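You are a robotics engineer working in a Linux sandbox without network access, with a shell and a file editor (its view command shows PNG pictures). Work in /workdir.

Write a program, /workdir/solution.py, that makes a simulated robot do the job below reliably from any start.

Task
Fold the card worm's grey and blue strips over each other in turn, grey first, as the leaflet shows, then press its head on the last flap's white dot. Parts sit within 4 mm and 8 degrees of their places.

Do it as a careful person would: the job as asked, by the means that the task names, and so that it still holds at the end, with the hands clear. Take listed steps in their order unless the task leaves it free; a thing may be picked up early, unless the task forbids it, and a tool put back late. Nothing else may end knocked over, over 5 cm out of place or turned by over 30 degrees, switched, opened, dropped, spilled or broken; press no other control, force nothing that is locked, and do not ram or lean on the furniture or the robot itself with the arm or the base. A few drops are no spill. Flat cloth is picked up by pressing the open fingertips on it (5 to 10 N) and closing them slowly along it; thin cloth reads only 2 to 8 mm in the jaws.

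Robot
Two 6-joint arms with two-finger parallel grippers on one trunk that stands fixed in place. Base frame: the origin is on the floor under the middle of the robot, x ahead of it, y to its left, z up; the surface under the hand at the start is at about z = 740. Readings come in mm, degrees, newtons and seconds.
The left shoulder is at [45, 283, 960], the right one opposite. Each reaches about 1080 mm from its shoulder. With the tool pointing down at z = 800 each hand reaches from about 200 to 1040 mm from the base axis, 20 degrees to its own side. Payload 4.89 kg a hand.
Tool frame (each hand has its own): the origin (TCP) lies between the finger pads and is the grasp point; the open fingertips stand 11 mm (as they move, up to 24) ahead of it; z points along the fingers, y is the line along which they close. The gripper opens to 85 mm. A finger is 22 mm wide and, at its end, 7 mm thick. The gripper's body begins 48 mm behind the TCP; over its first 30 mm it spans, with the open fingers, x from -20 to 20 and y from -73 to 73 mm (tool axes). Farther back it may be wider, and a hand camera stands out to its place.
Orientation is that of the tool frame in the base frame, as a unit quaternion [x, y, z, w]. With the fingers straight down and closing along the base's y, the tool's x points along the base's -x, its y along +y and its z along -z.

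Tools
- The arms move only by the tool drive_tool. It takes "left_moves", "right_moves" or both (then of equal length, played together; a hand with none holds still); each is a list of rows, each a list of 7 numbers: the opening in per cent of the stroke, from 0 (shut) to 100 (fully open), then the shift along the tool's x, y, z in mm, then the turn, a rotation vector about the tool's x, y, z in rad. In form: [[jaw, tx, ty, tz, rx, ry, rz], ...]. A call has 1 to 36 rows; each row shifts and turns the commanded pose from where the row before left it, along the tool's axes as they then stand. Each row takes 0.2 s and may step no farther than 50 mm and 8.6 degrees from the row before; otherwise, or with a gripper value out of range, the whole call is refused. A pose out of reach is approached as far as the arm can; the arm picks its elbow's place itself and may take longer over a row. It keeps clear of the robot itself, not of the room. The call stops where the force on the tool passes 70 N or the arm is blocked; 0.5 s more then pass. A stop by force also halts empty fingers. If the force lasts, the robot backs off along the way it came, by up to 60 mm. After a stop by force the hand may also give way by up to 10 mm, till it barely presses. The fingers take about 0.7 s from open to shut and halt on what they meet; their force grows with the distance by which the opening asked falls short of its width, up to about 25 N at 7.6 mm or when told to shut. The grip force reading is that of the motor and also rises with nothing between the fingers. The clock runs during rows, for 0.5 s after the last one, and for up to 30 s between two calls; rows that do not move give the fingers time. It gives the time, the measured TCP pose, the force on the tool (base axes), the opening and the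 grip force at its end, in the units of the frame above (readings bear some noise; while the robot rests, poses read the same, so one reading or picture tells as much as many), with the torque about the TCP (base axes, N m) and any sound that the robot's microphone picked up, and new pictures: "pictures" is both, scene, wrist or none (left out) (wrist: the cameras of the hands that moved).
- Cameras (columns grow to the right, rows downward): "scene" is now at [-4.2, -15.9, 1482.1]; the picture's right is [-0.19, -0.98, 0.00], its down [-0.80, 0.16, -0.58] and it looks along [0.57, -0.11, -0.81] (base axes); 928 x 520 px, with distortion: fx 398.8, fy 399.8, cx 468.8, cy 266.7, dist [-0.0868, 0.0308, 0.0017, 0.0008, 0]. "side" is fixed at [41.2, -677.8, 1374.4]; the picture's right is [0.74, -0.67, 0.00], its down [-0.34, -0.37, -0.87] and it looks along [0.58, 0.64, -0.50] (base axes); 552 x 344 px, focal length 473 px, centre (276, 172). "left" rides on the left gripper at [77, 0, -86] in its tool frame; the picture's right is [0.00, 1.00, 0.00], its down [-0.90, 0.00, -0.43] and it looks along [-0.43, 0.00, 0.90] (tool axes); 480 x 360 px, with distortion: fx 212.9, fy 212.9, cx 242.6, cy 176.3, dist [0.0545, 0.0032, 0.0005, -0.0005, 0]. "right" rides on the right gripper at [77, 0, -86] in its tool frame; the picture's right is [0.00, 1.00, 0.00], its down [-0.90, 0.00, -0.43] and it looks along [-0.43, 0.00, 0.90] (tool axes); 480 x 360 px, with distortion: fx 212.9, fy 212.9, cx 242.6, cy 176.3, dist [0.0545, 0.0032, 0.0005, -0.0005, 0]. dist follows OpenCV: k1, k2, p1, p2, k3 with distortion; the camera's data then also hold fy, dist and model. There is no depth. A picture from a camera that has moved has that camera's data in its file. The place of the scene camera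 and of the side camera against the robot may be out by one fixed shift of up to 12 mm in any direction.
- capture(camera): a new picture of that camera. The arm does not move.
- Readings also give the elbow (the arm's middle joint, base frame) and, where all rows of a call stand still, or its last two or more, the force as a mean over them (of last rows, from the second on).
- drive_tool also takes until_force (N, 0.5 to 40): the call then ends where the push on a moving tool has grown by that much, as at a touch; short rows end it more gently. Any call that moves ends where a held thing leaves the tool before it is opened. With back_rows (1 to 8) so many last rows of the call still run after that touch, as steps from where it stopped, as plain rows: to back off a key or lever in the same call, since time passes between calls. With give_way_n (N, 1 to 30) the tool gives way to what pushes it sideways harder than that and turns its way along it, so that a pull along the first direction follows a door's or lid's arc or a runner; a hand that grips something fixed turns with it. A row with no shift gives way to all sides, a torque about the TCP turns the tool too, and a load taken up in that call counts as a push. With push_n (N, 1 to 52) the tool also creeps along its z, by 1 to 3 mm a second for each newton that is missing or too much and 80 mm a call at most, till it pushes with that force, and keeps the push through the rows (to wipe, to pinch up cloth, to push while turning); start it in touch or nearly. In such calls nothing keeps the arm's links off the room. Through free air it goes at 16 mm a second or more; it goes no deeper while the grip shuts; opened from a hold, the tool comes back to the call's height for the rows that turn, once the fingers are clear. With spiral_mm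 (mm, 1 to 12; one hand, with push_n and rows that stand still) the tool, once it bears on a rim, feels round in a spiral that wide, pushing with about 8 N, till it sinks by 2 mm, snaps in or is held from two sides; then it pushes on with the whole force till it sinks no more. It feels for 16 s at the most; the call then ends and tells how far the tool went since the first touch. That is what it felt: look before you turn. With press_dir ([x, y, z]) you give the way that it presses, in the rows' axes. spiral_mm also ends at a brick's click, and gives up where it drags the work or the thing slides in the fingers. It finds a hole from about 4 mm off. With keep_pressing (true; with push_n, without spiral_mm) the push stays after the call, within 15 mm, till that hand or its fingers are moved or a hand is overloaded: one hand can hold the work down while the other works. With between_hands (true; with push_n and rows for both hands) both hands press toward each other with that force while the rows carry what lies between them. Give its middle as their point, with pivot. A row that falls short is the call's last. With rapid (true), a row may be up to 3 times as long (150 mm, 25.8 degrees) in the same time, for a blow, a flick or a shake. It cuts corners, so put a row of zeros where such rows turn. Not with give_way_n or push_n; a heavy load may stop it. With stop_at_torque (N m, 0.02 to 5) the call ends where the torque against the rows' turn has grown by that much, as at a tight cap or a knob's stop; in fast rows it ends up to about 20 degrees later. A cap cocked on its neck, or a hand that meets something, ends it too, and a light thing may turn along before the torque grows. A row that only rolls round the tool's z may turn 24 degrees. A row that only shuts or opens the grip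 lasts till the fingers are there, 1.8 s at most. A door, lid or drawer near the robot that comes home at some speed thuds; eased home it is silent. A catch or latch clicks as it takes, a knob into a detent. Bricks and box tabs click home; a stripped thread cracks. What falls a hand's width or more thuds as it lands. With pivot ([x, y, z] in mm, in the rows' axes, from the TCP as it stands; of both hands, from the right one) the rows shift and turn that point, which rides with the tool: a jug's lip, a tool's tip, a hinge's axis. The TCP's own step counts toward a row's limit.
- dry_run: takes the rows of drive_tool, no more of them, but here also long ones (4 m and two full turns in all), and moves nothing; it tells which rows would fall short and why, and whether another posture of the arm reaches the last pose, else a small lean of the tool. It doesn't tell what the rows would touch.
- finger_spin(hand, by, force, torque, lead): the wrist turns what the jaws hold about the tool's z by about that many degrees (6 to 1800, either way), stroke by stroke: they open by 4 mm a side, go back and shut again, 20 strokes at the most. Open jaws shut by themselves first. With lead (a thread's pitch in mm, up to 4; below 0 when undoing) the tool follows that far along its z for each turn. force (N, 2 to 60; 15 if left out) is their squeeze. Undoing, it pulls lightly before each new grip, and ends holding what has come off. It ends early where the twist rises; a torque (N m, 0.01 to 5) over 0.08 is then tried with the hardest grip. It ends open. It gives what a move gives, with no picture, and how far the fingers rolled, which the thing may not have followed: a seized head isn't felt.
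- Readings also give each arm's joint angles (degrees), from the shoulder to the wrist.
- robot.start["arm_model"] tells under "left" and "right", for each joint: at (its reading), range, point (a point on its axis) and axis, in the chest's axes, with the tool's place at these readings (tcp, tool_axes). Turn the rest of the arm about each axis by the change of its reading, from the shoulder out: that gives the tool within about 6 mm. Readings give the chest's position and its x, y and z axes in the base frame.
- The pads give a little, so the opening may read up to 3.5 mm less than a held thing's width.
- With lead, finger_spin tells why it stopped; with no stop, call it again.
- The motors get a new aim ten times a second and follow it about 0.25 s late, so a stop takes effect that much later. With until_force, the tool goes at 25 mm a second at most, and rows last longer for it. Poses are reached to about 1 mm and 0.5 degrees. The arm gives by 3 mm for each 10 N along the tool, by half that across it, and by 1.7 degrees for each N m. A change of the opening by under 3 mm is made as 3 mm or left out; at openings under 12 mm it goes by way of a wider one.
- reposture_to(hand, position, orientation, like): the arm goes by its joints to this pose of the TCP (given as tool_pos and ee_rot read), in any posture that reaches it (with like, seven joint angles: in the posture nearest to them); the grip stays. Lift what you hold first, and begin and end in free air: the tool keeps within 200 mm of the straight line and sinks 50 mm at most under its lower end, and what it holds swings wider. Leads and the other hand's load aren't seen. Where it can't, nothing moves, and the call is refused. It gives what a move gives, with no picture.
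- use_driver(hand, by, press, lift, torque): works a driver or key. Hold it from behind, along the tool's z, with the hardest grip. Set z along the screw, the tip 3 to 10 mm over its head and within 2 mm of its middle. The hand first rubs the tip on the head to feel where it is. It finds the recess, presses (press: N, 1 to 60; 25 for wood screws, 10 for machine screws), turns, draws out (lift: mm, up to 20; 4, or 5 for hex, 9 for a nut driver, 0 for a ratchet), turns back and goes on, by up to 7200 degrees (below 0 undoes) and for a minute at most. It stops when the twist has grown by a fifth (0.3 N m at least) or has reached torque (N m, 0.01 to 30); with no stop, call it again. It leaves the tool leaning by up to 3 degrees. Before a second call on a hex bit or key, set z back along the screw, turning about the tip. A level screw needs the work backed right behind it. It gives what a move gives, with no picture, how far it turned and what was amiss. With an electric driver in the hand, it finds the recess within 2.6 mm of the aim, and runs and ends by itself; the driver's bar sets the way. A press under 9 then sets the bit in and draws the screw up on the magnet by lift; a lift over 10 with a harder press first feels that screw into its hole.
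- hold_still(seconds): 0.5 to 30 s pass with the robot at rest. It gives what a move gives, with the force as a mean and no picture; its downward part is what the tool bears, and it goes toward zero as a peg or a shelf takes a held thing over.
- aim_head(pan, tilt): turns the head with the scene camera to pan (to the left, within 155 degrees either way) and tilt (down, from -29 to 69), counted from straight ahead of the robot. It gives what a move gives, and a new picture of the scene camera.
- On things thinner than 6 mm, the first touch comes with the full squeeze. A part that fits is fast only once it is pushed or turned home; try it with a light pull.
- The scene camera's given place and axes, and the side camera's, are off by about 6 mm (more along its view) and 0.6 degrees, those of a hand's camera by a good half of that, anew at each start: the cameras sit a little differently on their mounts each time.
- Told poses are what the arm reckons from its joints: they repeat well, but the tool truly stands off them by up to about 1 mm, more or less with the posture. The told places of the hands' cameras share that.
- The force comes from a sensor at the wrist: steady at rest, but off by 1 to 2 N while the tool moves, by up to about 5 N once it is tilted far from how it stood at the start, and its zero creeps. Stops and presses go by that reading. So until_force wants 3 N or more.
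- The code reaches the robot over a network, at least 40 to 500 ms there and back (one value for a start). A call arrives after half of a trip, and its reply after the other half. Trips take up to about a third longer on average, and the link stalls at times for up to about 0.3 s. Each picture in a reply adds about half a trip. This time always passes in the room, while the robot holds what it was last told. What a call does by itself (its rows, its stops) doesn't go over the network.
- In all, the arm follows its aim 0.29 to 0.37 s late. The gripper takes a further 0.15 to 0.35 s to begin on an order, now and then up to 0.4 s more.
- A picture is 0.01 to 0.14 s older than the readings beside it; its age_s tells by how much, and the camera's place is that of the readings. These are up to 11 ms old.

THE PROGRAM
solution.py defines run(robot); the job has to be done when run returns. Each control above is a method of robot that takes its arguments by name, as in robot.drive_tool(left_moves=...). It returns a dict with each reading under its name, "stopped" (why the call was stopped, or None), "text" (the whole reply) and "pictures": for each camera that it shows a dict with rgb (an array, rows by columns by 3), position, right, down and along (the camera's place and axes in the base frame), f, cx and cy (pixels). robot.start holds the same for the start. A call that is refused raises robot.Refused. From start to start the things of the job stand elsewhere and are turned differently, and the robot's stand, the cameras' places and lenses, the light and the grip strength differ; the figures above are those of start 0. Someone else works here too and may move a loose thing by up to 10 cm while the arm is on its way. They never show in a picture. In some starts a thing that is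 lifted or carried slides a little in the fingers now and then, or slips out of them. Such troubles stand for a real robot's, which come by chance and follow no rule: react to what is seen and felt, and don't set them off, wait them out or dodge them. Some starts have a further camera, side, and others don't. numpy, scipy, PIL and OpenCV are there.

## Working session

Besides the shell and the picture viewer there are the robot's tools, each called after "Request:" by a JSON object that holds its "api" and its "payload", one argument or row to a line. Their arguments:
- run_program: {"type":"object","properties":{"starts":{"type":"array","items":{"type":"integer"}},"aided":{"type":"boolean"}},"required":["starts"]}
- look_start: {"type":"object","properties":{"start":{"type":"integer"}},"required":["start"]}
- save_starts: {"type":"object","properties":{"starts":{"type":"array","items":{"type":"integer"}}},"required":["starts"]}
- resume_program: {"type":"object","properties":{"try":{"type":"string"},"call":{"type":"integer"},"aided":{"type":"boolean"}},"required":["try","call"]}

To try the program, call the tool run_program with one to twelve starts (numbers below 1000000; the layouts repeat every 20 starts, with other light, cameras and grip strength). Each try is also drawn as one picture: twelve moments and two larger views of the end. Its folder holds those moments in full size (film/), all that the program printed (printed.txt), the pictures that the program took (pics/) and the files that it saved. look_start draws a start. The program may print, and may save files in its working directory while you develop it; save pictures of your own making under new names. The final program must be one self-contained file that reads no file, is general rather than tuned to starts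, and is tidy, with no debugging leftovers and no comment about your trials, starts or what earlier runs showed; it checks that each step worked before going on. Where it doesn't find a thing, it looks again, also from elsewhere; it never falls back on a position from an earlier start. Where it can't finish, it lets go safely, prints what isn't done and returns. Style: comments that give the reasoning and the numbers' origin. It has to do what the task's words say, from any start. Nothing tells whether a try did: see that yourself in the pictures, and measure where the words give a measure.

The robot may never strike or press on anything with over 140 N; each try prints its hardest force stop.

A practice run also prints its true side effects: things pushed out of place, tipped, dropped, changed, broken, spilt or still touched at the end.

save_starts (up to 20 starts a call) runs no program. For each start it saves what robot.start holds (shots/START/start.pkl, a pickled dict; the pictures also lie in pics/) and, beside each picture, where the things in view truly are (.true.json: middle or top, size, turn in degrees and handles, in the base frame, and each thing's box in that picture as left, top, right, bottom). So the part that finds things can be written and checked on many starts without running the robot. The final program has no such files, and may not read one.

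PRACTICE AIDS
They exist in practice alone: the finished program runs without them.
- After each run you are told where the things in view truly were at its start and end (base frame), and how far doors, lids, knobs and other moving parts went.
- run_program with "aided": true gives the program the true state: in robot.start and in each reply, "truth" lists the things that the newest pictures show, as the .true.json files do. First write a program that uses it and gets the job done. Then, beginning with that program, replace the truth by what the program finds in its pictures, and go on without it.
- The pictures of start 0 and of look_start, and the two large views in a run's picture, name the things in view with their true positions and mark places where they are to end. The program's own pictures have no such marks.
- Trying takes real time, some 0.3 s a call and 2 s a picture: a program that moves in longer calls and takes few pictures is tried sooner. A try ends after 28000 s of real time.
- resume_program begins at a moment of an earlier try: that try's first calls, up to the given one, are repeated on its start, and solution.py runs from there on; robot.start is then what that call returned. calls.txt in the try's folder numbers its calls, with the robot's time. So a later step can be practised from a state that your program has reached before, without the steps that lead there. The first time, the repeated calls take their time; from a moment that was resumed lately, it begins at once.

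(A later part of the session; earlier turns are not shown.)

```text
truly, parts that move: card worm second grey flap turns from -180 (shut) to 0 (open) degrees: -0.7 at the start, -181.1 to 1.9 on the way, -180.7 at the end; card worm third grey flap turns from 180 (shut) to 0 (open) degrees: -0 at the start, -1 to 181.4 on the way, 180.8 at the end; card worm first grey flap turns from 180 (shut) to 0 (open) degrees: -2.2 at the start, -2.2 to 184 on the way, 180.7 at the end; card worm last grey flap turns from -180 (shut) to 0 (open) degrees: -0 at the start, -181.7 to 0.3 on the way, -181.4 at the end; card worm first blue flap turns from 180 (shut) to 0 (open) degrees: -0.6 at the start, -0.9 to 181 on the way, 180.7 at the end; card worm second blue flap turns from -180 (shut) to 0 (open) degrees: -0 at the start, -181.8 to 0.6 on the way, -181.3 at the end; card worm third blue flap turns from 180 (shut) to 0 (open) degrees: -0 at the start, -0 to 180.9 on the way, 180.7 at the end; brown carton right top flap turns from 90 (shut) to 0 (open) degrees: -0 at the start, -0 to -0 on the way, -0 at the end
Done: seven folds, and the head is glued on the dot.

start 113: the program ran to its end; ended at 719 s after 375 calls; force stops 0; side effects: none; picture: runs/057_start113/film.png
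truly, at the start (base frame, mm): card worm middle [494.0, -54.0, 762.0], turned -78.0 degrees; worm head middle [360.0, -152.0, 772.0], turned -138.0 degrees; blue tape gun middle [564.0, 277.0, 769.0], turned 5.0 degrees; card worm last grey flap middle [452.0, 145.0, 766.0], turned to -0.0 degrees (shut -180.0, open 0.0); card worm third grey flap middle [463.0, 92.0, 769.0], turned to -0.0 degrees (shut 180.0, open 0.0); concertina leaflet middle [662.0, -70.0, 882.0], turned -91.0 degrees; card worm second grey flap middle [472.0, 48.0, 771.0], turned to -0.7 degrees (shut -180.0, open 0.0); card worm first grey flap middle [481.0, 4.0, 773.0], turned to -2.2 degrees (shut 180.0, open 0.0); card worm first blue flap middle [447.0, -49.0, 773.0], turned to -0.6 degrees (shut 180.0, open 0.0); concertina project board middle [503.0, -67.0, 744.0], turned -91.0 degrees; card worm second blue flap middle [402.0, -59.0, 773.0], turned to -0.0 degrees (shut -180.0, open 0.0); card worm third blue flap middle [346.0, -70.0, 772.0], turned to -0.0 degrees (shut 180.0, open 0.0)
truly, at the end (base frame, mm): card worm middle [409.0, -8.0, 762.0], turned -44.0 degrees; worm head middle [399.0, 2.0, 810.0], turned -43.0 degrees; brown carton back bottom flap middle [446.0, 520.0, 752.0], turned to 0.0 degrees (shut 90.0, open 0.0); brown carton back wall middle [540.0, 520.0, 752.0], turned to 178.0 degrees (shut 90.0, open 0.0); brown carton right bottom flap middle [450.0, 485.0, 745.0], turned to -0.0 degrees (shut 90.0, open 0.0); brown carton right wall middle [540.0, 485.0, 745.0], turned to 2.0 degrees (shut 90.0, open 0.0); brown carton back top flap middle [634.0, 520.0, 752.0], turned to 0.0 degrees (shut 90.0, open 0.0); brown carton right top flap middle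 [630.0, 485.0, 745.0], turned to -0.0 degrees (shut 90.0, open 0.0); brown carton front bottom flap middle [446.0, 690.0, 742.0], turned to 0.0 degrees (shut 90.0, open 0.0); brown carton left bottom flap middle [450.0, 725.0, 749.0], turned to 0.0 degrees (shut 90.0, open 0.0); brown carton left wall middle [540.0, 725.0, 749.0], turned to 2.0 degrees (shut 90.0, open 0.0); brown carton front top flap middle [634.0, 690.0, 742.0], turned to 0.0 degrees (shut 90.0, open 0.0); blue tape gun middle [564.0, 277.0, 769.0], turned 5.0 degrees; brown carton left top flap middle [630.0, 725.0, 749.0], turned to 0.0 degrees (shut 90.0, open 0.0); carton leaflet middle [873.0, 595.0, 873.0], turned -90.0 degrees; concertina project board middle [503.0, -67.0, 744.0], turned -91.0 degrees
truly, parts that move: card worm last grey flap turns from -180 (shut) to 0 (open) degrees: -0 at the start, -181.7 to -0 on the way, -181.4 at the end; card worm third grey flap turns from 180 (shut) to 0 (open) degrees: -0 at the start, -0.7 to 181.4 on the way, 180.8 at the end; card worm second grey flap turns from -180 (shut) to 0 (open) degrees: -0.7 at the start, -181 to 1.9 on the way, -180.7 at the end; card worm first grey flap turns from 180 (shut) to 0 (open) degrees: -2.2 at the start, -2.3 to 184 on the way, 180.7 at the end; card worm first blue flap turns from 180 (shut) to 0 (open) degrees: -0.6 at the start, -1.2 to 181 on the way, 180.7 at the end; card worm second blue flap turns from -180 (shut) to 0 (open) degrees: -0 at the start, -181.8 to 0.6 on the way, -181.3 at the end; card worm third blue flap turns from 180 (shut) to 0 (open) degrees: -0 at the start, -0.1 to 180.9 on the way, 180.7 at the end; brown carton back bottom flap turns from 90 (shut) to 0 (open) degrees: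 0 at the start, 0 to 0 on the way, 0 at the end
Done: seven folds, and the head is glued on the dot.

start 114: the program ran to its end; ended at 779 s after 361 calls; force stops 0; side effects: none; picture: runs/057_start114/film.png
truly, at the start (base frame, mm): card worm middle [434.0, -79.0, 762.0], turned -92.0 degrees; worm head middle [263.0, 57.0, 772.0], turned 147.0 degrees; blue tape gun middle [564.0, 327.0, 769.0], turned 5.0 degrees; card worm last grey flap middle [440.0, 125.0, 766.0], turned to -0.0 degrees (shut -180.0, open 0.0); card worm third grey flap middle [438.0, 70.0, 769.0], turned to -0.0 degrees (shut 180.0, open 0.0); concertina leaflet middle [639.0, -41.0, 882.0], turned -92.0 degrees; card worm second grey flap middle [437.0, 25.0, 771.0], turned to -0.6 degrees (shut -180.0, open 0.0); card worm first grey flap middle [436.0, -20.0, 773.0], turned to -2.1 degrees (shut 180.0, open 0.0); concertina project board middle [480.0, -36.0, 744.0], turned -92.0 degrees; brown carton right wall middle [540.0, 535.0, 745.0], turned to 2.0 degrees (shut 90.0, open 0.0); brown carton right top flap middle [630.0, 535.0, 745.0], turned to -0.0 degrees (shut 90.0, open 0.0); card worm first blue flap middle [389.0, -63.0, 774.0], turned to -0.5 degrees (shut 180.0, open 0.0); brown carton right bottom flap middle [450.0, 535.0, 745.0], turned to -0.0 degrees (shut 90.0, open 0.0); brown carton back wall middle [540.0, 570.0, 752.0], turned to 178.0 degrees (shut 90.0, open 0.0); brown carton back top flap middle [634.0, 570.0, 752.0], turned to 0.0 degrees (shut 90.0, open 0.0); card worm second blue flap middle [344.0, -62.0, 773.0], turned to -0.0 degrees (shut -180.0, open 0.0)
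truly, at the end (base frame, mm): card worm middle [384.0, -9.0, 762.0], turned -46.0 degrees; worm head middle [374.0, 1.0, 810.0], turned -46.0 degrees; brown carton back bottom flap middle [446.0, 570.0, 752.0], turned to 0.0 degrees (shut 90.0, open 0.0); brown carton right bottom flap middle [450.0, 535.0, 745.0], turned to -0.0 degrees (shut 90.0, open 0.0); brown carton back wall middle [540.0, 570.0, 752.0], turned to 178.0 degrees (shut 90.0, open 0.0); brown carton right wall middle [540.0, 535.0, 745.0], turned to 2.0 degrees (shut 90.0, open 0.0); brown carton back top flap middle [634.0, 570.0, 752.0], turned to 0.0 degrees (shut 90.0, open 0.0); brown carton right top flap middle [630.0, 535.0, 745.0], turned to -0.0 degrees (shut 90.0, open 0.0); blue tape gun middle [564.0, 327.0, 769.0], turned 5.0 degrees; brown carton front bottom flap middle [446.0, 740.0, 742.0], turned to 0.0 degrees (shut 90.0, open 0.0); brown carton left bottom flap middle [450.0, 775.0, 749.0], turned to 0.0 degrees (shut 90.0, open 0.0); brown carton left wall middle [540.0, 775.0, 749.0], turned to 2.0 degrees (shut 90.0, open 0.0); brown carton front top flap middle [634.0, 740.0, 742.0], turned to 0.0 degrees (shut 90.0, open 0.0); brown carton left top flap middle [630.0, 775.0, 749.0], turned to 0.0 degrees (shut 90.0, open 0.0); carton leaflet middle [874.0, 645.0, 873.0], turned -90.0 degrees
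truly, parts that move: card worm last grey flap turns from -180 (shut) to 0 (open) degrees: -0 at the start, -181.8 to 0.1 on the way, -181.4 at the end; card worm third grey flap turns from 180 (shut) to 0 (open) degrees: -0 at the start, -1 to 181.4 on the way, 180.8 at the end; card worm second grey flap turns from -180 (shut) to 0 (open) degrees: -0.6 at the start, -181 to 1.9 on the way, -180.7 at the end; card worm first grey flap turns from 180 (shut) to 0 (open) degrees: -2.1 at the start, -2.1 to 184 on the way, 180.7 at the end; brown carton right wall turns from 90 (shut) to 0 (open) degrees: 2 at the start, 2 to 2 on the way, 2 at the end; brown carton right top flap turns from 90 (shut) to 0 (open) degrees: -0 at the start, -0 to -0 on the way, -0 at the end; card worm first blue flap turns from 180 (shut) to 0 (open) degrees: -0.5 at the start, -0.5 to 181 on the way, 180.7 at the end; brown carton right bottom flap turns from 90 (shut) to 0 (open) degrees: -0 at the start, -0 to -0 on the way, -0 at the end
Done: seven folds, and the head is glued on the dot.

start 116: the program ran to its end; ended at 726 s after 361 calls; force stops 0; side effects: none; picture: runs/057_start116/film.png
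truly, at the start (base frame, mm): card worm middle [505.0, -145.0, 762.0], turned -89.0 degrees; worm head middle [417.0, 31.0, 772.0], turned 97.0 degrees; card worm last grey flap middle [501.0, 59.0, 766.0], turned to -0.0 degrees (shut -180.0, open 0.0); card worm third grey flap middle [502.0, 5.0, 769.0], turned to -0.0 degrees (shut 180.0, open 0.0); card worm second grey flap middle [503.0, -40.0, 771.0], turned to -0.7 degrees (shut -180.0, open 0.0); concertina leaflet middle [740.0, -86.0, 882.0], turned -93.0 degrees; card worm first grey flap middle [504.0, -85.0, 773.0], turned to -2.2 degrees (shut 180.0, open 0.0); concertina project board middle [581.0, -78.0, 744.0], turned -93.0 degrees; card worm first blue flap middle [460.0, -131.0, 773.0], turned to -0.6 degrees (shut 180.0, open 0.0); blue tape gun middle [664.0, 277.0, 769.0], turned 5.0 degrees; card worm second blue flap middle [415.0, -132.0, 773.0], turned to -0.0 degrees (shut -180.0, open 0.0); card worm third blue flap middle [357.0, -133.0, 772.0], turned to -0.0 degrees (shut 180.0, open 0.0)
truly, at the end (base frame, mm): card worm middle [486.0, -9.0, 762.0], turned -44.0 degrees; worm head middle [475.0, 2.0, 810.0], turned -44.0 degrees; brown carton back bottom flap middle [546.0, 520.0, 752.0], turned to 0.0 degrees (shut 90.0, open 0.0); brown carton right bottom flap middle [550.0, 485.0, 745.0], turned to -0.0 degrees (shut 90.0, open 0.0); brown carton back wall middle [640.0, 520.0, 752.0], turned to 178.0 degrees (shut 90.0, open 0.0); brown carton right wall middle [640.0, 485.0, 745.0], turned to 2.0 degrees (shut 90.0, open 0.0); brown carton front bottom flap middle [546.0, 690.0, 742.0], turned to 0.0 degrees (shut 90.0, open 0.0); brown carton left bottom flap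 middle [550.0, 725.0, 749.0], turned to 0.0 degrees (shut 90.0, open 0.0); brown carton back top flap middle [734.0, 520.0, 752.0], turned to 0.0 degrees (shut 90.0, open 0.0); brown carton right top flap middle [730.0, 485.0, 745.0], turned to -0.0 degrees (shut 90.0, open 0.0); brown carton left wall middle [640.0, 725.0, 749.0], turned to 2.0 degrees (shut 90.0, open 0.0); blue tape gun middle [664.0, 277.0, 769.0], turned 5.0 degrees; brown carton front top flap middle [734.0, 690.0, 742.0], turned to 0.0 degrees (shut 90.0, open 0.0); brown carton left top flap middle [730.0, 725.0, 749.0], turned to 0.0 degrees (shut 90.0, open 0.0)
truly, parts that move: card worm last grey flap turns from -180 (shut) to 0 (open) degrees: -0 at the start, -181.8 to 0.2 on the way, -181.4 at the end; card worm third grey flap turns from 180 (shut) to 0 (open) degrees: -0 at the start, -1.2 to 181.4 on the way, 180.8 at the end; card worm second grey flap turns from -180 (shut) to 0 (open) degrees: -0.7 at the start, -181.1 to 1.8 on the way, -180.7 at the end; card worm first grey flap turns from 180 (shut) to 0 (open) degrees: -2.2 at the start, -2.2 to 184 on the way, 180.7 at the end; card worm first blue flap turns from 180 (shut) to 0 (open) degrees: -0.6 at the start, -0.6 to 181 on the way, 180.7 at the end; card worm second blue flap turns from -180 (shut) to 0 (open) degrees: -0 at the start, -181.8 to 0.6 on the way, -181.3 at the end; card worm third blue flap turns from 180 (shut) to 0 (open) degrees: -0 at the start, -0.1 to 180.9 on the way, 180.7 at the end; brown carton back bottom flap turns from 90 (shut) to 0 (open) degrees: 0 at the start, 0 to 0 on the way, 0 at the end
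Done: seven folds, and the head is glued on the dot.

start 117: the program ran to its end; ended at 768 s after 361 calls; force stops 0; side effects: none; picture: runs/057_start117/film.png
truly, at the start (base frame, mm): card worm middle [482.0, -97.0, 762.0], turned -93.0 degrees; worm head middle [391.0, 57.0, 772.0], turned -106.0 degrees; card worm last grey flap middle [491.0, 107.0, 766.0], turned to -0.0 degrees (shut -180.0, open 0.0); blue tape gun middle [564.0, 277.0, 769.0], turned 5.0 degrees; card worm third grey flap middle [489.0, 52.0, 769.0], turned to -0.0 degrees (shut 180.0, open 0.0); card worm second grey flap middle [487.0, 7.0, 771.0], turned to -0.7 degrees (shut -180.0, open 0.0); concertina leaflet middle [652.0, -62.0, 882.0], turned -88.0 degrees; card worm first grey flap middle [484.0, -37.0, 773.0], turned to -2.2 degrees (shut 180.0, open 0.0); card worm first blue flap middle [437.0, -80.0, 773.0], turned to -0.6 degrees (shut 180.0, open 0.0); concertina project board middle [494.0, -69.0, 744.0], turned -88.0 degrees; card worm second blue flap middle [392.0, -78.0, 773.0], turned to -0.0 degrees (shut -180.0, open 0.0); brown carton right wall middle [540.0, 485.0, 745.0], turned to 2.0 degrees (shut 90.0, open 0.0); brown carton right bottom flap middle [450.0, 485.0, 745.0], turned to -0.0 degrees (shut 90.0, open 0.0); card worm third blue flap middle [335.0, -75.0, 772.0], turned to -0.0 degrees (shut 180.0, open 0.0); brown carton right top flap middle [630.0, 485.0, 745.0], turned to -0.0 degrees (shut 90.0, open 0.0); brown carton back wall middle [540.0, 520.0, 752.0], turned to 178.0 degrees (shut 90.0, open 0.0)
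truly, at the end (base frame, mm): card worm middle [399.0, -10.0, 762.0], turned -45.0 degrees; worm head middle [388.0, 1.0, 810.0], turned -45.0 degrees; brown carton back bottom flap middle [446.0, 520.0, 752.0], turned to 0.0 degrees (shut 90.0, open 0.0); brown carton back wall middle [540.0, 520.0, 752.0], turned to 178.0 degrees (shut 90.0, open 0.0); brown carton right bottom flap middle [450.0, 485.0, 745.0], turned to -0.0 degrees (shut 90.0, open 0.0); brown carton right wall middle [540.0, 485.0, 745.0], turned to 2.0 degrees (shut 90.0, open 0.0); brown carton back top flap middle [634.0, 520.0, 752.0], turned to 0.0 degrees (shut 90.0, open 0.0); brown carton front bottom flap middle [446.0, 690.0, 742.0], turned to 0.0 degrees (shut 90.0, open 0.0); brown carton left bottom flap middle [450.0, 725.0, 749.0], turned to 0.0 degrees (shut 90.0, open 0.0); brown carton left wall middle [540.0, 725.0, 749.0], turned to 2.0 degrees (shut 90.0, open 0.0); brown carton front top flap middle [634.0, 690.0, 742.0], turned to 0.0 degrees (shut 90.0, open 0.0); blue tape gun middle [564.0, 277.0, 769.0], turned 5.0 degrees; brown carton left top flap middle [630.0, 725.0, 749.0], turned to 0.0 degrees (shut 90.0, open 0.0); carton leaflet middle [873.0, 595.0, 873.0], turned -90.0 degrees; concertina project board middle [494.0, -69.0, 744.0], turned -88.0 degrees
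truly, parts that move: card worm last grey flap turns from -180 (shut) to 0 (open) degrees: -0 at the start, -181.8 to 0.1 on the way, -181.4 at the end; card worm third grey flap turns from 180 (shut) to 0 (open) degrees: -0 at the start, -0.9 to 181.4 on the way, 180.8 at the end; card worm second grey flap turns from -180 (shut) to 0 (open) degrees: -0.7 at the start, -181.1 to 2.8 on the way, -180.7 at the end; card worm first grey flap turns from 180 (shut) to 0 (open) degrees: -2.2 at the start, -2.2 to 184 on the way, 180.7 at the end; card worm first blue flap turns from 180 (shut) to 0 (open) degrees: -0.6 at the start, -0.6 to 181 on the way, 180.7 at the end; card worm second blue flap turns from -180 (shut) to 0 (open) degrees: -0 at the start, -181.8 to 0.5 on the way, -181.3 at the end; brown carton right wall turns from 90 (shut) to 0 (open) degrees: 2 at the start, 2 to 2 on the way, 2 at the end; brown carton right bottom flap turns from 90 (shut) to 0 (open) degrees: -0 at the start, -0 to -0 on the way, -0 at the end
Done: seven folds, and the head is glued on the dot.

start 118: the program ran to its end; ended at 865 s after 395 calls; force stops 0; side effects: none; picture: runs/057_start118/film.png
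truly, at the start (base frame, mm): card worm middle [404.0, -134.0, 762.0], turned -105.0 degrees; worm head middle [264.0, 77.0, 772.0], turned -113.0 degrees; blue tape gun middle [564.0, 277.0, 769.0], turned 5.0 degrees; card worm last grey flap middle [456.0, 64.0, 766.0], turned to -0.0 degrees (shut -180.0, open 0.0); concertina leaflet middle [634.0, -64.0, 882.0], turned -91.0 degrees; card worm third grey flap middle [442.0, 11.0, 769.0], turned to -0.0 degrees (shut 180.0, open 0.0); card worm second grey flap middle [431.0, -32.0, 771.0], turned to -0.7 degrees (shut -180.0, open 0.0); concertina project board middle [475.0, -61.0, 744.0], turned -91.0 degrees; card worm first grey flap middle [419.0, -76.0, 773.0], turned to -2.2 degrees (shut 180.0, open 0.0); card worm first blue flap middle [364.0, -108.0, 773.0], turned to -0.6 degrees (shut 180.0, open 0.0); brown carton right wall middle [540.0, 485.0, 745.0], turned to 2.0 degrees (shut 90.0, open 0.0); card worm second blue flap middle [321.0, -97.0, 773.0], turned to -0.0 degrees (shut -180.0, open 0.0); brown carton right bottom flap middle [450.0, 485.0, 745.0], turned to -0.0 degrees (shut 90.0, open 0.0); brown carton right top flap middle [630.0, 485.0, 745.0], turned to -0.0 degrees (shut 90.0, open 0.0)
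truly, at the end (base frame, mm): card worm middle [372.0, -4.0, 762.0], turned -45.0 degrees; worm head middle [361.0, 7.0, 810.0], turned -46.0 degrees; brown carton back bottom flap middle [446.0, 520.0, 752.0], turned to 0.0 degrees (shut 90.0, open 0.0); brown carton back wall middle [540.0, 520.0, 752.0], turned to 178.0 degrees (shut 90.0, open 0.0); brown carton right bottom flap middle [450.0, 485.0, 745.0], turned to -0.0 degrees (shut 90.0, open 0.0); brown carton right wall middle [540.0, 485.0, 745.0], turned to 2.0 degrees (shut 90.0, open 0.0); brown carton back top flap middle [634.0, 520.0, 752.0], turned to 0.0 degrees (shut 90.0, open 0.0); brown carton right top flap middle [630.0, 485.0, 745.0], turned to -0.0 degrees (shut 90.0, open 0.0); brown carton front bottom flap middle [446.0, 690.0, 742.0], turned to 0.0 degrees (shut 90.0, open 0.0); brown carton left bottom flap middle [450.0, 725.0, 749.0], turned to 0.0 degrees (shut 90.0, open 0.0); brown carton left wall middle [540.0, 725.0, 749.0], turned to 2.0 degrees (shut 90.0, open 0.0); brown carton front top flap middle [634.0, 690.0, 742.0], turned to 0.0 degrees (shut 90.0, open 0.0); blue tape gun middle [564.0, 277.0, 769.0], turned 5.0 degrees; brown carton left top flap middle [630.0, 725.0, 749.0], turned to 0.0 degrees (shut 90.0, open 0.0); carton leaflet middle [873.0, 595.0, 873.0], turned -90.0 degrees; concertina project board middle [475.0, -61.0, 744.0], turned -91.0 degrees
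truly, parts that move: card worm last grey flap turns from -180 (shut) to 0 (open) degrees: -0 at the start, -181.8 to 0.1 on the way, -181.4 at the end; card worm third grey flap turns from 180 (shut) to 0 (open) degrees: -0 at the start, -2 to 181.4 on the way, 180.8 at the end; card worm second grey flap turns from -180 (shut) to 0 (open) degrees: -0.7 at the start, -181.1 to 2 on the way, -180.7 at the end; card worm first grey flap turns from 180 (shut) to 0 (open) degrees: -2.2 at the start, -2.4 to 184 on the way, 180.7 at the end; card worm first blue flap turns from 180 (shut) to 0 (open) degrees: -0.6 at the start, -1.2 to 181 on the way, 180.7 at the end; brown carton right wall turns from 90 (shut) to 0 (open) degrees: 2 at the start, 2 to 2 on the way, 2 at the end; card worm second blue flap turns from -180 (shut) to 0 (open) degrees: -0 at the start, -181.8 to 0.8 on the way, -181.3 at the end; brown carton right bottom flap turns from 90 (shut) to 0 (open) degrees: -0 at the start, -0 to -0 on the way, -0 at the end
Done: seven folds, and the head is glued on the dot.

start 119: the program ran to its end; ended at 751 s after 360 calls; force stops 0; side effects: none; picture: runs/057_start119/film.png
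truly, at the start (base frame, mm): card worm middle [441.0, -76.0, 762.0], turned -91.0 degrees; worm head middle [387.0, 101.0, 772.0], turned 69.0 degrees; card worm last grey flap middle [444.0, 128.0, 766.0], turned to -0.0 degrees (shut -180.0, open 0.0); card worm third grey flap middle [444.0, 73.0, 769.0], turned to -0.0 degrees (shut 180.0, open 0.0); blue tape gun middle [563.0, 327.0, 769.0], turned 5.0 degrees; card worm second grey flap middle [443.0, 29.0, 771.0], turned to -0.6 degrees (shut -180.0, open 0.0); concertina leaflet middle [646.0, -34.0, 882.0], turned -91.0 degrees; card worm first grey flap middle [442.0, -16.0, 773.0], turned to -2.1 degrees (shut 180.0, open 0.0); concertina project board middle [487.0, -32.0, 744.0], turned -91.0 degrees; card worm first blue flap middle [397.0, -61.0, 774.0], turned to -0.5 degrees (shut 180.0, open 0.0); card worm second blue flap middle [352.0, -60.0, 773.0], turned to -0.0 degrees (shut -180.0, open 0.0); card worm third blue flap middle [294.0, -59.0, 773.0], turned to -0.0 degrees (shut 180.0, open 0.0); brown carton right wall middle [540.0, 535.0, 745.0], turned to 2.0 degrees (shut 90.0, open 0.0); brown carton right bottom flap middle [450.0, 535.0, 745.0], turned to -0.0 degrees (shut 90.0, open 0.0)
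truly, at the end (base frame, mm): card worm middle [392.0, -11.0, 762.0], turned -46.0 degrees; worm head middle [381.0, 1.0, 810.0], turned -46.0 degrees; brown carton back bottom flap middle [446.0, 570.0, 752.0], turned to 0.0 degrees (shut 90.0, open 0.0); brown carton right bottom flap middle [450.0, 535.0, 745.0], turned to -0.0 degrees (shut 90.0, open 0.0); brown carton back wall middle [540.0, 570.0, 752.0], turned to 178.0 degrees (shut 90.0, open 0.0); brown carton right wall middle [540.0, 535.0, 745.0], turned to 2.0 degrees (shut 90.0, open 0.0); brown carton right top flap middle [630.0, 535.0, 745.0], turned to -0.0 degrees (shut 90.0, open 0.0); brown carton back top flap middle [634.0, 570.0, 752.0], turned to 0.0 degrees (shut 90.0, open 0.0); blue tape gun middle [563.0, 327.0, 769.0], turned 5.0 degrees; brown carton front bottom flap middle [446.0, 740.0, 742.0], turned to 0.0 degrees (shut 90.0, open 0.0); brown carton left bottom flap middle [450.0, 775.0, 749.0], turned to 0.0 degrees (shut 90.0, open 0.0); brown carton left wall middle [540.0, 775.0, 749.0], turned to 2.0 degrees (shut 90.0, open 0.0); brown carton front top flap middle [634.0, 740.0, 742.0], turned to 0.0 degrees (shut 90.0, open 0.0); brown carton left top flap middle [630.0, 775.0, 749.0], turned to 0.0 degrees (shut 90.0, open 0.0); carton leaflet middle [873.0, 645.0, 873.0], turned -90.0 degrees
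truly, parts that move: card worm last grey flap turns from -180 (shut) to 0 (open) degrees: -0 at the start, -181.7 to 0.2 on the way, -181.4 at the end; card worm third grey flap turns from 180 (shut) to 0 (open) degrees: -0 at the start, -1.9 to 181.4 on the way, 180.8 at the end; card worm second grey flap turns from -180 (shut) to 0 (open) degrees: -0.6 at the start, -181.1 to 1.9 on the way, -180.7 at the end; card worm first grey flap turns from 180 (shut) to 0 (open) degrees: -2.1 at the start, -2.1 to 184 on the way, 180.7 at the end; card worm first blue flap turns from 180 (shut) to 0 (open) degrees: -0.5 at the start, -0.5 to 181 on the way, 180.7 at the end; card worm second blue flap turns from -180 (shut) to 0 (open) degrees: -0 at the start, -181.8 to 0.6 on the way, -181.3 at the end; card worm third blue flap turns from 180 (shut) to 0 (open) degrees: -0 at the start, -0 to 181 on the way, 180.7 at the end; brown carton right wall turns from 90 (shut) to 0 (open) degrees: 2 at the start, 2 to 2 on the way, 2 at the end
Done: seven folds, and the head is glued on the dot.
```

```bash
cd /workdir && python3 - <<'E'
import math
d={100:(490,-11,-45,480,0,-45),101:(392,-9,-45,380,2,-45),103:(409,0,-45,399,10,-45),104:(399,-10,-44,389,0,-45),109:(415,-11,-45,405,0,-45),111:(449,-11,-45,439,0,-45),113:(409,-8,-44,399,2,-43),114:(384,-9,-46,374,1,-46),116:(486,-9,-44,475,2,-44),117:(399,-10,-45,388,1,-45),118:(372,-4,-45,361,7,-46),119:(392,-11,-46,381,1,-46)}
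for k,(x,y,a,hx,hy,ha) in d.items():
    u=math.radians(a+180)
    print(k, round(math.hypot(x+14.76*math.cos(u)-hx,y+14.76*math.sin(u)-hy),1),'mm',ha-a,'deg')
E
ls runs/057_start113 runs/057_start118; head -c 1500 runs/057_start113/calls.txt; echo; head -c 1500 runs/057_start113/trace.txt
```

```text
100 0.7 mm 0 deg
101 1.7 mm 0 deg
103 0.6 mm 0 deg
104 0.7 mm -1 deg
109 0.7 mm 0 deg
111 0.7 mm 0 deg
113 0.7 mm 1 deg
114 0.7 mm 0 deg
116 0.8 mm 0 deg
117 0.8 mm 0 deg
118 0.8 mm -1 deg
119 1.6 mm 0 deg
runs/057_start113:
calls.txt
film
film.png
pics
printed.txt
solution.py

runs/057_start118:
calls.txt
film
film.png
pics
printed.txt
solution.py
1 2.7 s drive_tool
2 3.9 s aim_head
3 5.0 s hold_still
4 5.1 s capture
5 11.0 s drive_tool
6 14.5 s drive_tool
7 19.8 s drive_tool
8 23.1 s drive_tool
9 26.2 s drive_tool
10 27.1 s drive_tool
11 28.2 s hold_still
12 28.3 s capture
13 28.4 s capture
14 34.0 s drive_tool
15 35.1 s hold_still
16 35.2 s capture
17 35.4 s capture
18 39.9 s drive_tool
19 41.0 s hold_still
20 41.0 s capture
21 44.4 s drive_tool
22 45.5 s drive_tool
23 46.6 s hold_still
24 46.6 s capture
25 46.8 s capture
26 48.6 s drive_tool
27 52.9 s drive_tool
28 54.4 s drive_tool
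29 56.0 s drive_tool
30 57.6 s hold_still
31 58.9 s drive_tool
32 62.6 s drive_tool
33 65.3 s drive_tool
34 66.4 s hold_still
35 66.5 s capture
36 69.5 s drive_tool
37 70.6 s drive_tool
38 71.6 s hold_still
39 71.7 s capture
40 71.9 s capture
41 73.6 s drive_tool
42 77.9 s drive_tool
43 79.4 s drive_tool
44 81.7 s drive_tool
45 84.0 s drive_tool
46 85.3 s drive_tool
47 88.6 s drive_tool
48 91.3 s drive_tool
49 92.4 s hold_still
50 92.5 s capture
51 96.0 s drive_tool
52 97.0 s drive_tool
53 98.0 s hold_still
54 98.1 s capture
55 103.7 s drive_tool
56 104.8 s hold_still
57 104.8 s capture
58 108.8 s drive_tool
59 113.8 s drive_tool
60 115.3 s drive_tool
61 116.8 s drive_tool
62 117.7 s drive_tool
63 122.4 s drive_tool
64 123.9 s drive_tool
65 126.8 s drive_tool
66 129.0 s drive_tool
67 130.1 s hold_still
68 130.2 s capture
69 133.7 s drive_tool
70 134.6 s drive_tool
71 135.7 s hold_still
72 135.7 s capture
73 135.9 s capture
74 141.5 s drihead: cannot open 'runs/057_start113/trace.txt' for reading: No such file or directory
```

View /workdir/runs/057_start101/film.png

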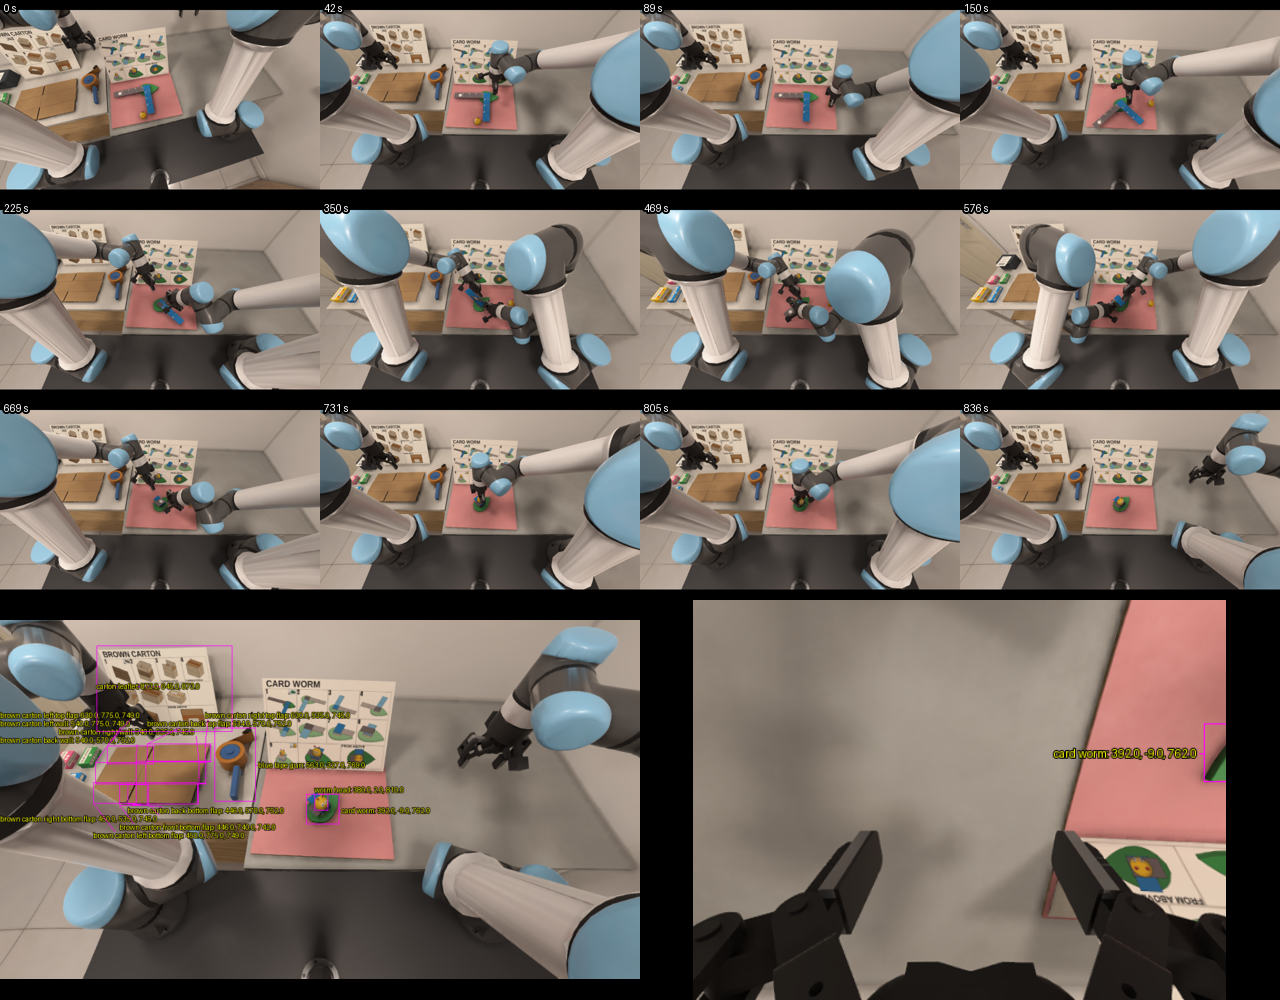

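View /workdir/runs/057_start118/film.png

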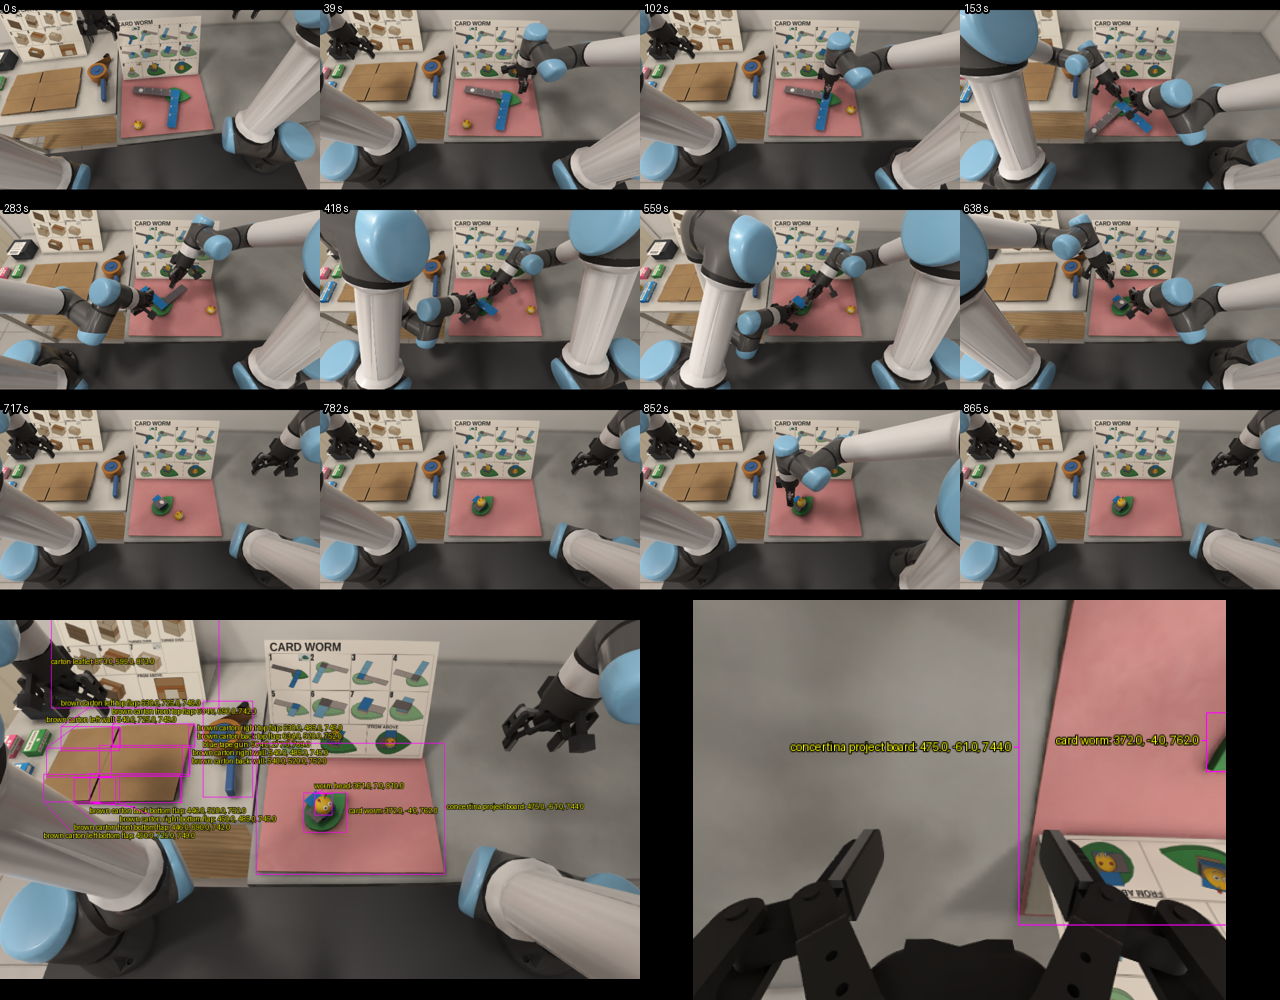

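```bash
cd /workdir && ls runs/057_start118/pics | grep png | tail -50 | tr '\n' ' '; echo; awk '$2>640 && $2<735' runs/057_start118/calls.txt | tr '\n' ';'; echo; ls runs/057_start113/pics | grep png | head -30 | tr '\n' ' '; echo; ls runs/057_start118/pics | head -5; cat runs/057_start118/pics/$(ls runs/057_start118/pics | grep json | tail -1) | head -c 800
```

```text
190_left.png 191_right.png 197_left.png 224_scene.png 225_left.png 226_right.png 232_right.png 258_scene.png 259_left.png 260_right.png 266_right.png 292_scene.png 293_left.png 294_right.png 300_left.png 326_scene.png 327_left.png 328_right.png 331_scene.png 335_right.png 336_scene.png 339_right.png 340_scene.png 344_right.png 347_right.png 352_right.png 357_right.png 358_scene.png 366_scene.png 370_right.png 371_scene.png 374_right.png 375_scene.png 378_right.png 381_right.png 386_right.png 390_right.png 391_scene.png 398_scene.png 402_right.png 403_scene.png 406_right.png 407_scene.png 417_right.png 420_right.png 428_scene.png 432_right.png 433_scene.png 436_right.png 437_scene.png 
288 643.0 s drive_tool;289 644.2 s hold_still;290 644.5 s capture;291 648.3 s drive_tool;292 649.5 s drive_tool;293 650.7 s hold_still;294 651.0 s capture;295 651.4 s capture;296 657.3 s drive_tool;297 658.6 s hold_still;298 658.9 s capture;299 659.4 s capture;300 666.5 s drive_tool;301 667.6 s drive_tool;302 668.9 s hold_still;303 669.2 s capture;304 675.1 s drive_tool;305 676.4 s hold_still;306 676.6 s capture;307 680.2 s drive_tool;308 685.4 s drive_tool;309 686.9 s drive_tool;310 688.2 s hold_still;311 688.5 s capture;312 690.8 s drive_tool;313 694.4 s drive_tool;314 695.6 s hold_still;315 696.0 s capture;316 696.4 s capture;317 699.5 s drive_tool;318 701.1 s drive_tool;319 708.1 s drive_tool;320 709.7 s drive_tool;321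 712.6 s drive_tool;322 715.6 s drive_tool;323 716.8 s hold_still;324 717.1 s capture;325 721.0 s drive_tool;326 722.2 s drive_tool;327 723.4 s hold_still;328 723.6 s capture;329 724.0 s capture;330 730.0 s drive_tool;331 731.2 s hold_still;332 731.5 s capture;333 731.8 s capture;
000_left.png 000_right.png 000_scene.png 000_side.png 002_scene.png 004_scene.png 015_right.png 016_scene.png 020_right.png 021_scene.png 025_scene.png 030_right.png 031_scene.png 044_scene.png 049_right.png 050_scene.png 063_scene.png 068_right.png 072_right.png 086_scene.png 090_right.png 091_scene.png 094_right.png 095_scene.png 102_right.png 131_scene.png 132_left.png 133_right.png 140_right.png 167_scene.png 
000_left.json
000_left.png
000_right.json
000_right.png
000_scene.json
{"position": [-10.4, 0.1, 1474.1], "right": [0.0002, -1.0, 0.0], "down": [-0.866, -0.0002, -0.5], "along": [0.5, 0.0001, -0.866], "f": 466.0, "cx": 468.8, "cy": 266.7, "fy": 467.2, "dist": [-0.0868, 0.0308, 0.0017, 0.0008, 0], "model": "radial", "age_s": 0.048}
```

```bash
cd /workdir && python3 - <<'E'
from PIL import Image, ImageDraw
import glob
def sheet(files,out,cols,size=(480,360)):
    rows=(len(files)+cols-1)//cols
    im=Image.new('RGB',(cols*size[0],rows*size[1]))
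    for i,f in enumerate(files):
        p=Image.open(f).convert('RGB')
        if 'scene' in f: p=p.crop((330,130,690,400))
        p=p.resize(size)
        ImageDraw.Draw(p).text((4,4),f.split('_start')[1].replace('/pics/',' '),fill=(255,255,0))
        im.paste(p,((i%cols)*size[0],(i//cols)*size[1]))
    im.save(out)
a='runs/057_start118/pics/';b='runs/057_start113/pics/'
sheet([a+x+'.png' for x in ('352_right','357_right','366_scene')]+[b+x+'.png' for x in ('025_scene','044_scene','063_scene')],'chk_extra.png',3)
fs=[sorted(glob.glob(d+'/pics/*_right.png'))[-1] for d in sorted(glob.glob('runs/057_*'))]
sheet(fs,'chk_ends.png',4,(400,300))
E
```

```text
(no output)
```

View /workdir/chk_extra.png

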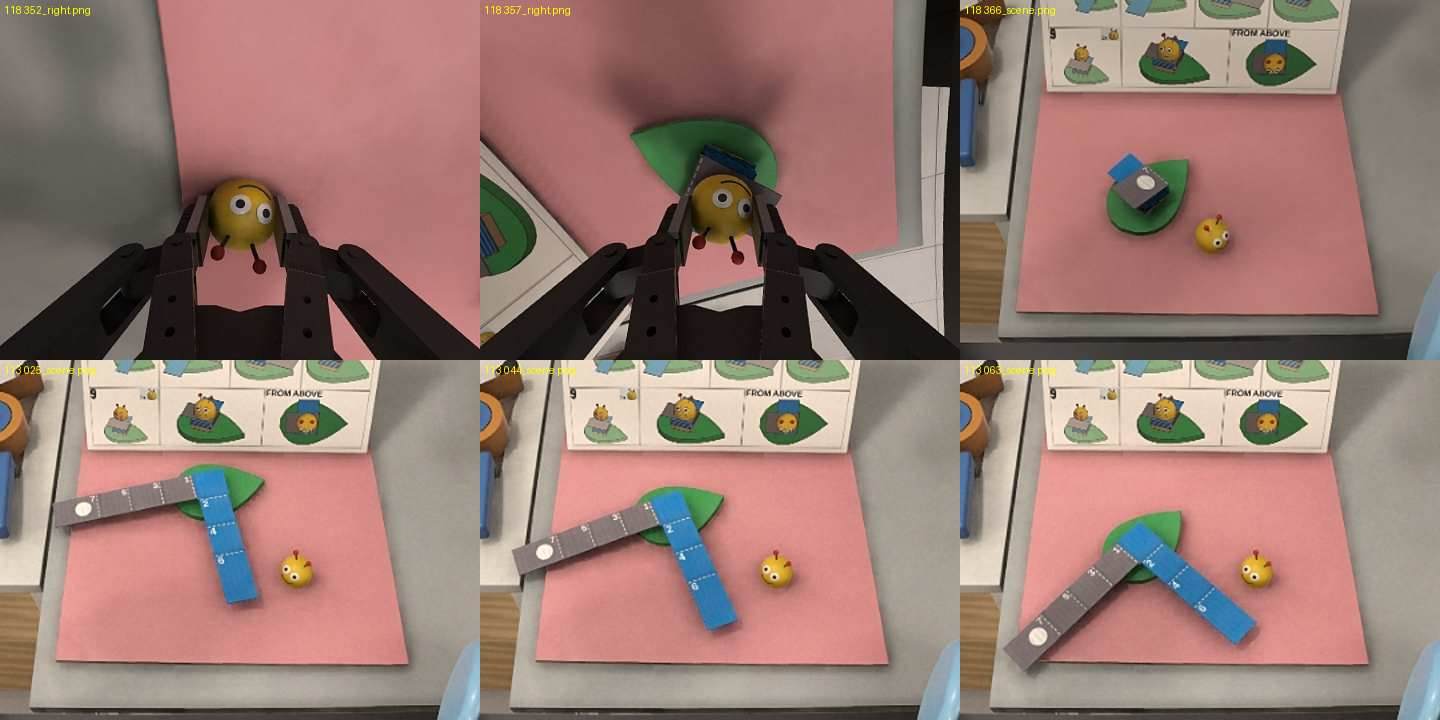

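View /workdir/chk_ends.png

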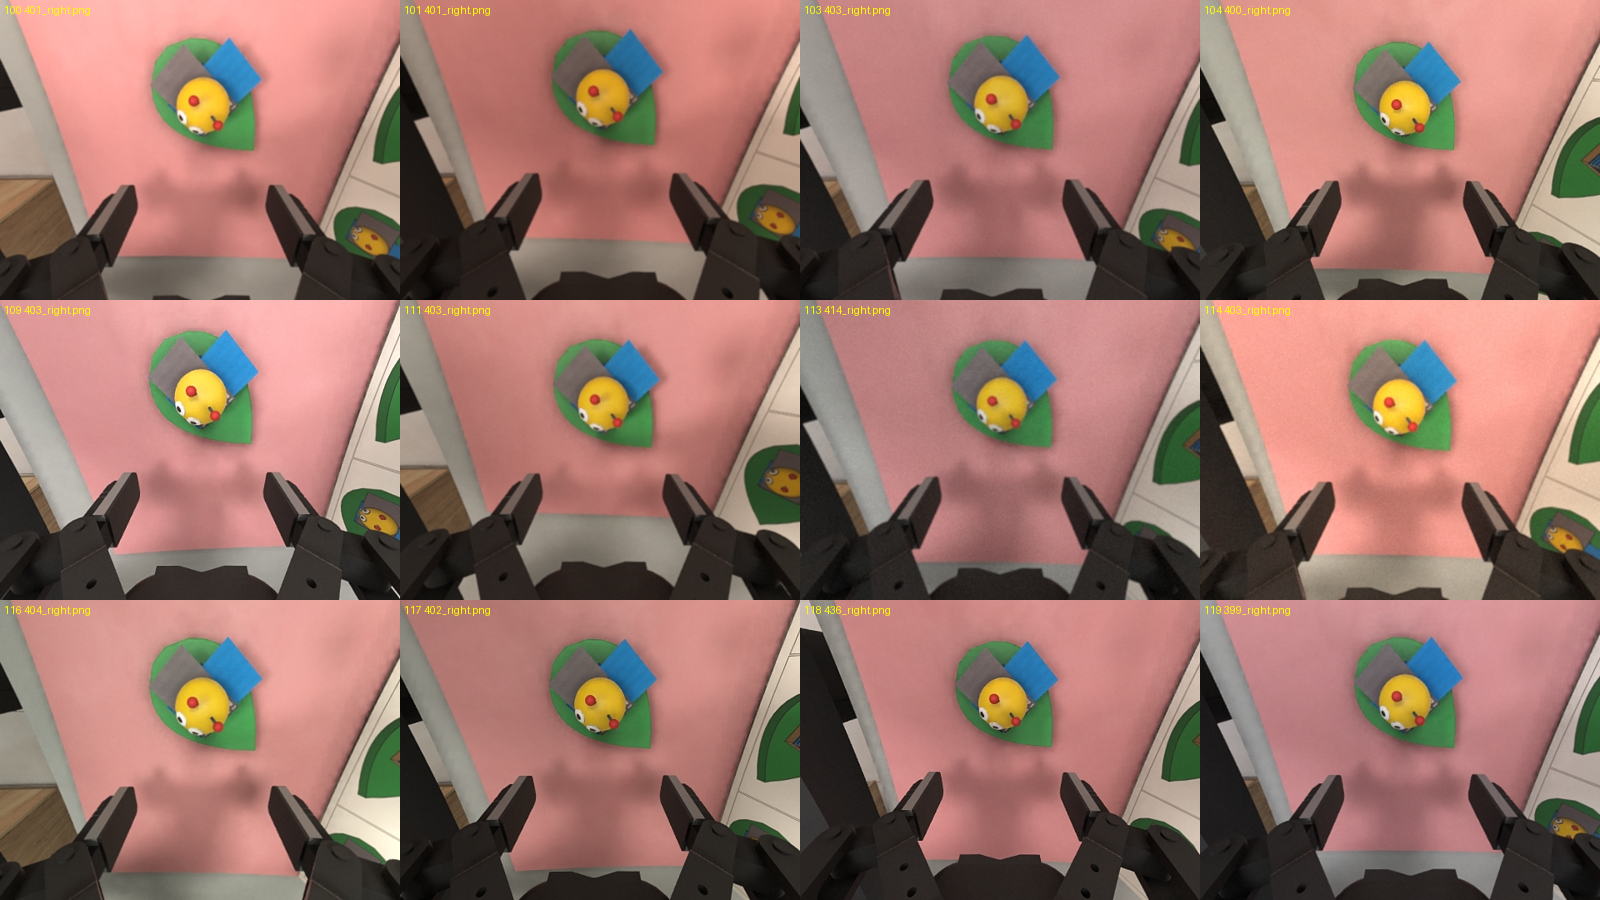

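```bash
cd /workdir && cat > solution.py <<'E'
def run(robot):
    print(robot.start.get("stopped"))
    print(robot.start.get("text", "")[:900])
E
```

```text
(no output)
```

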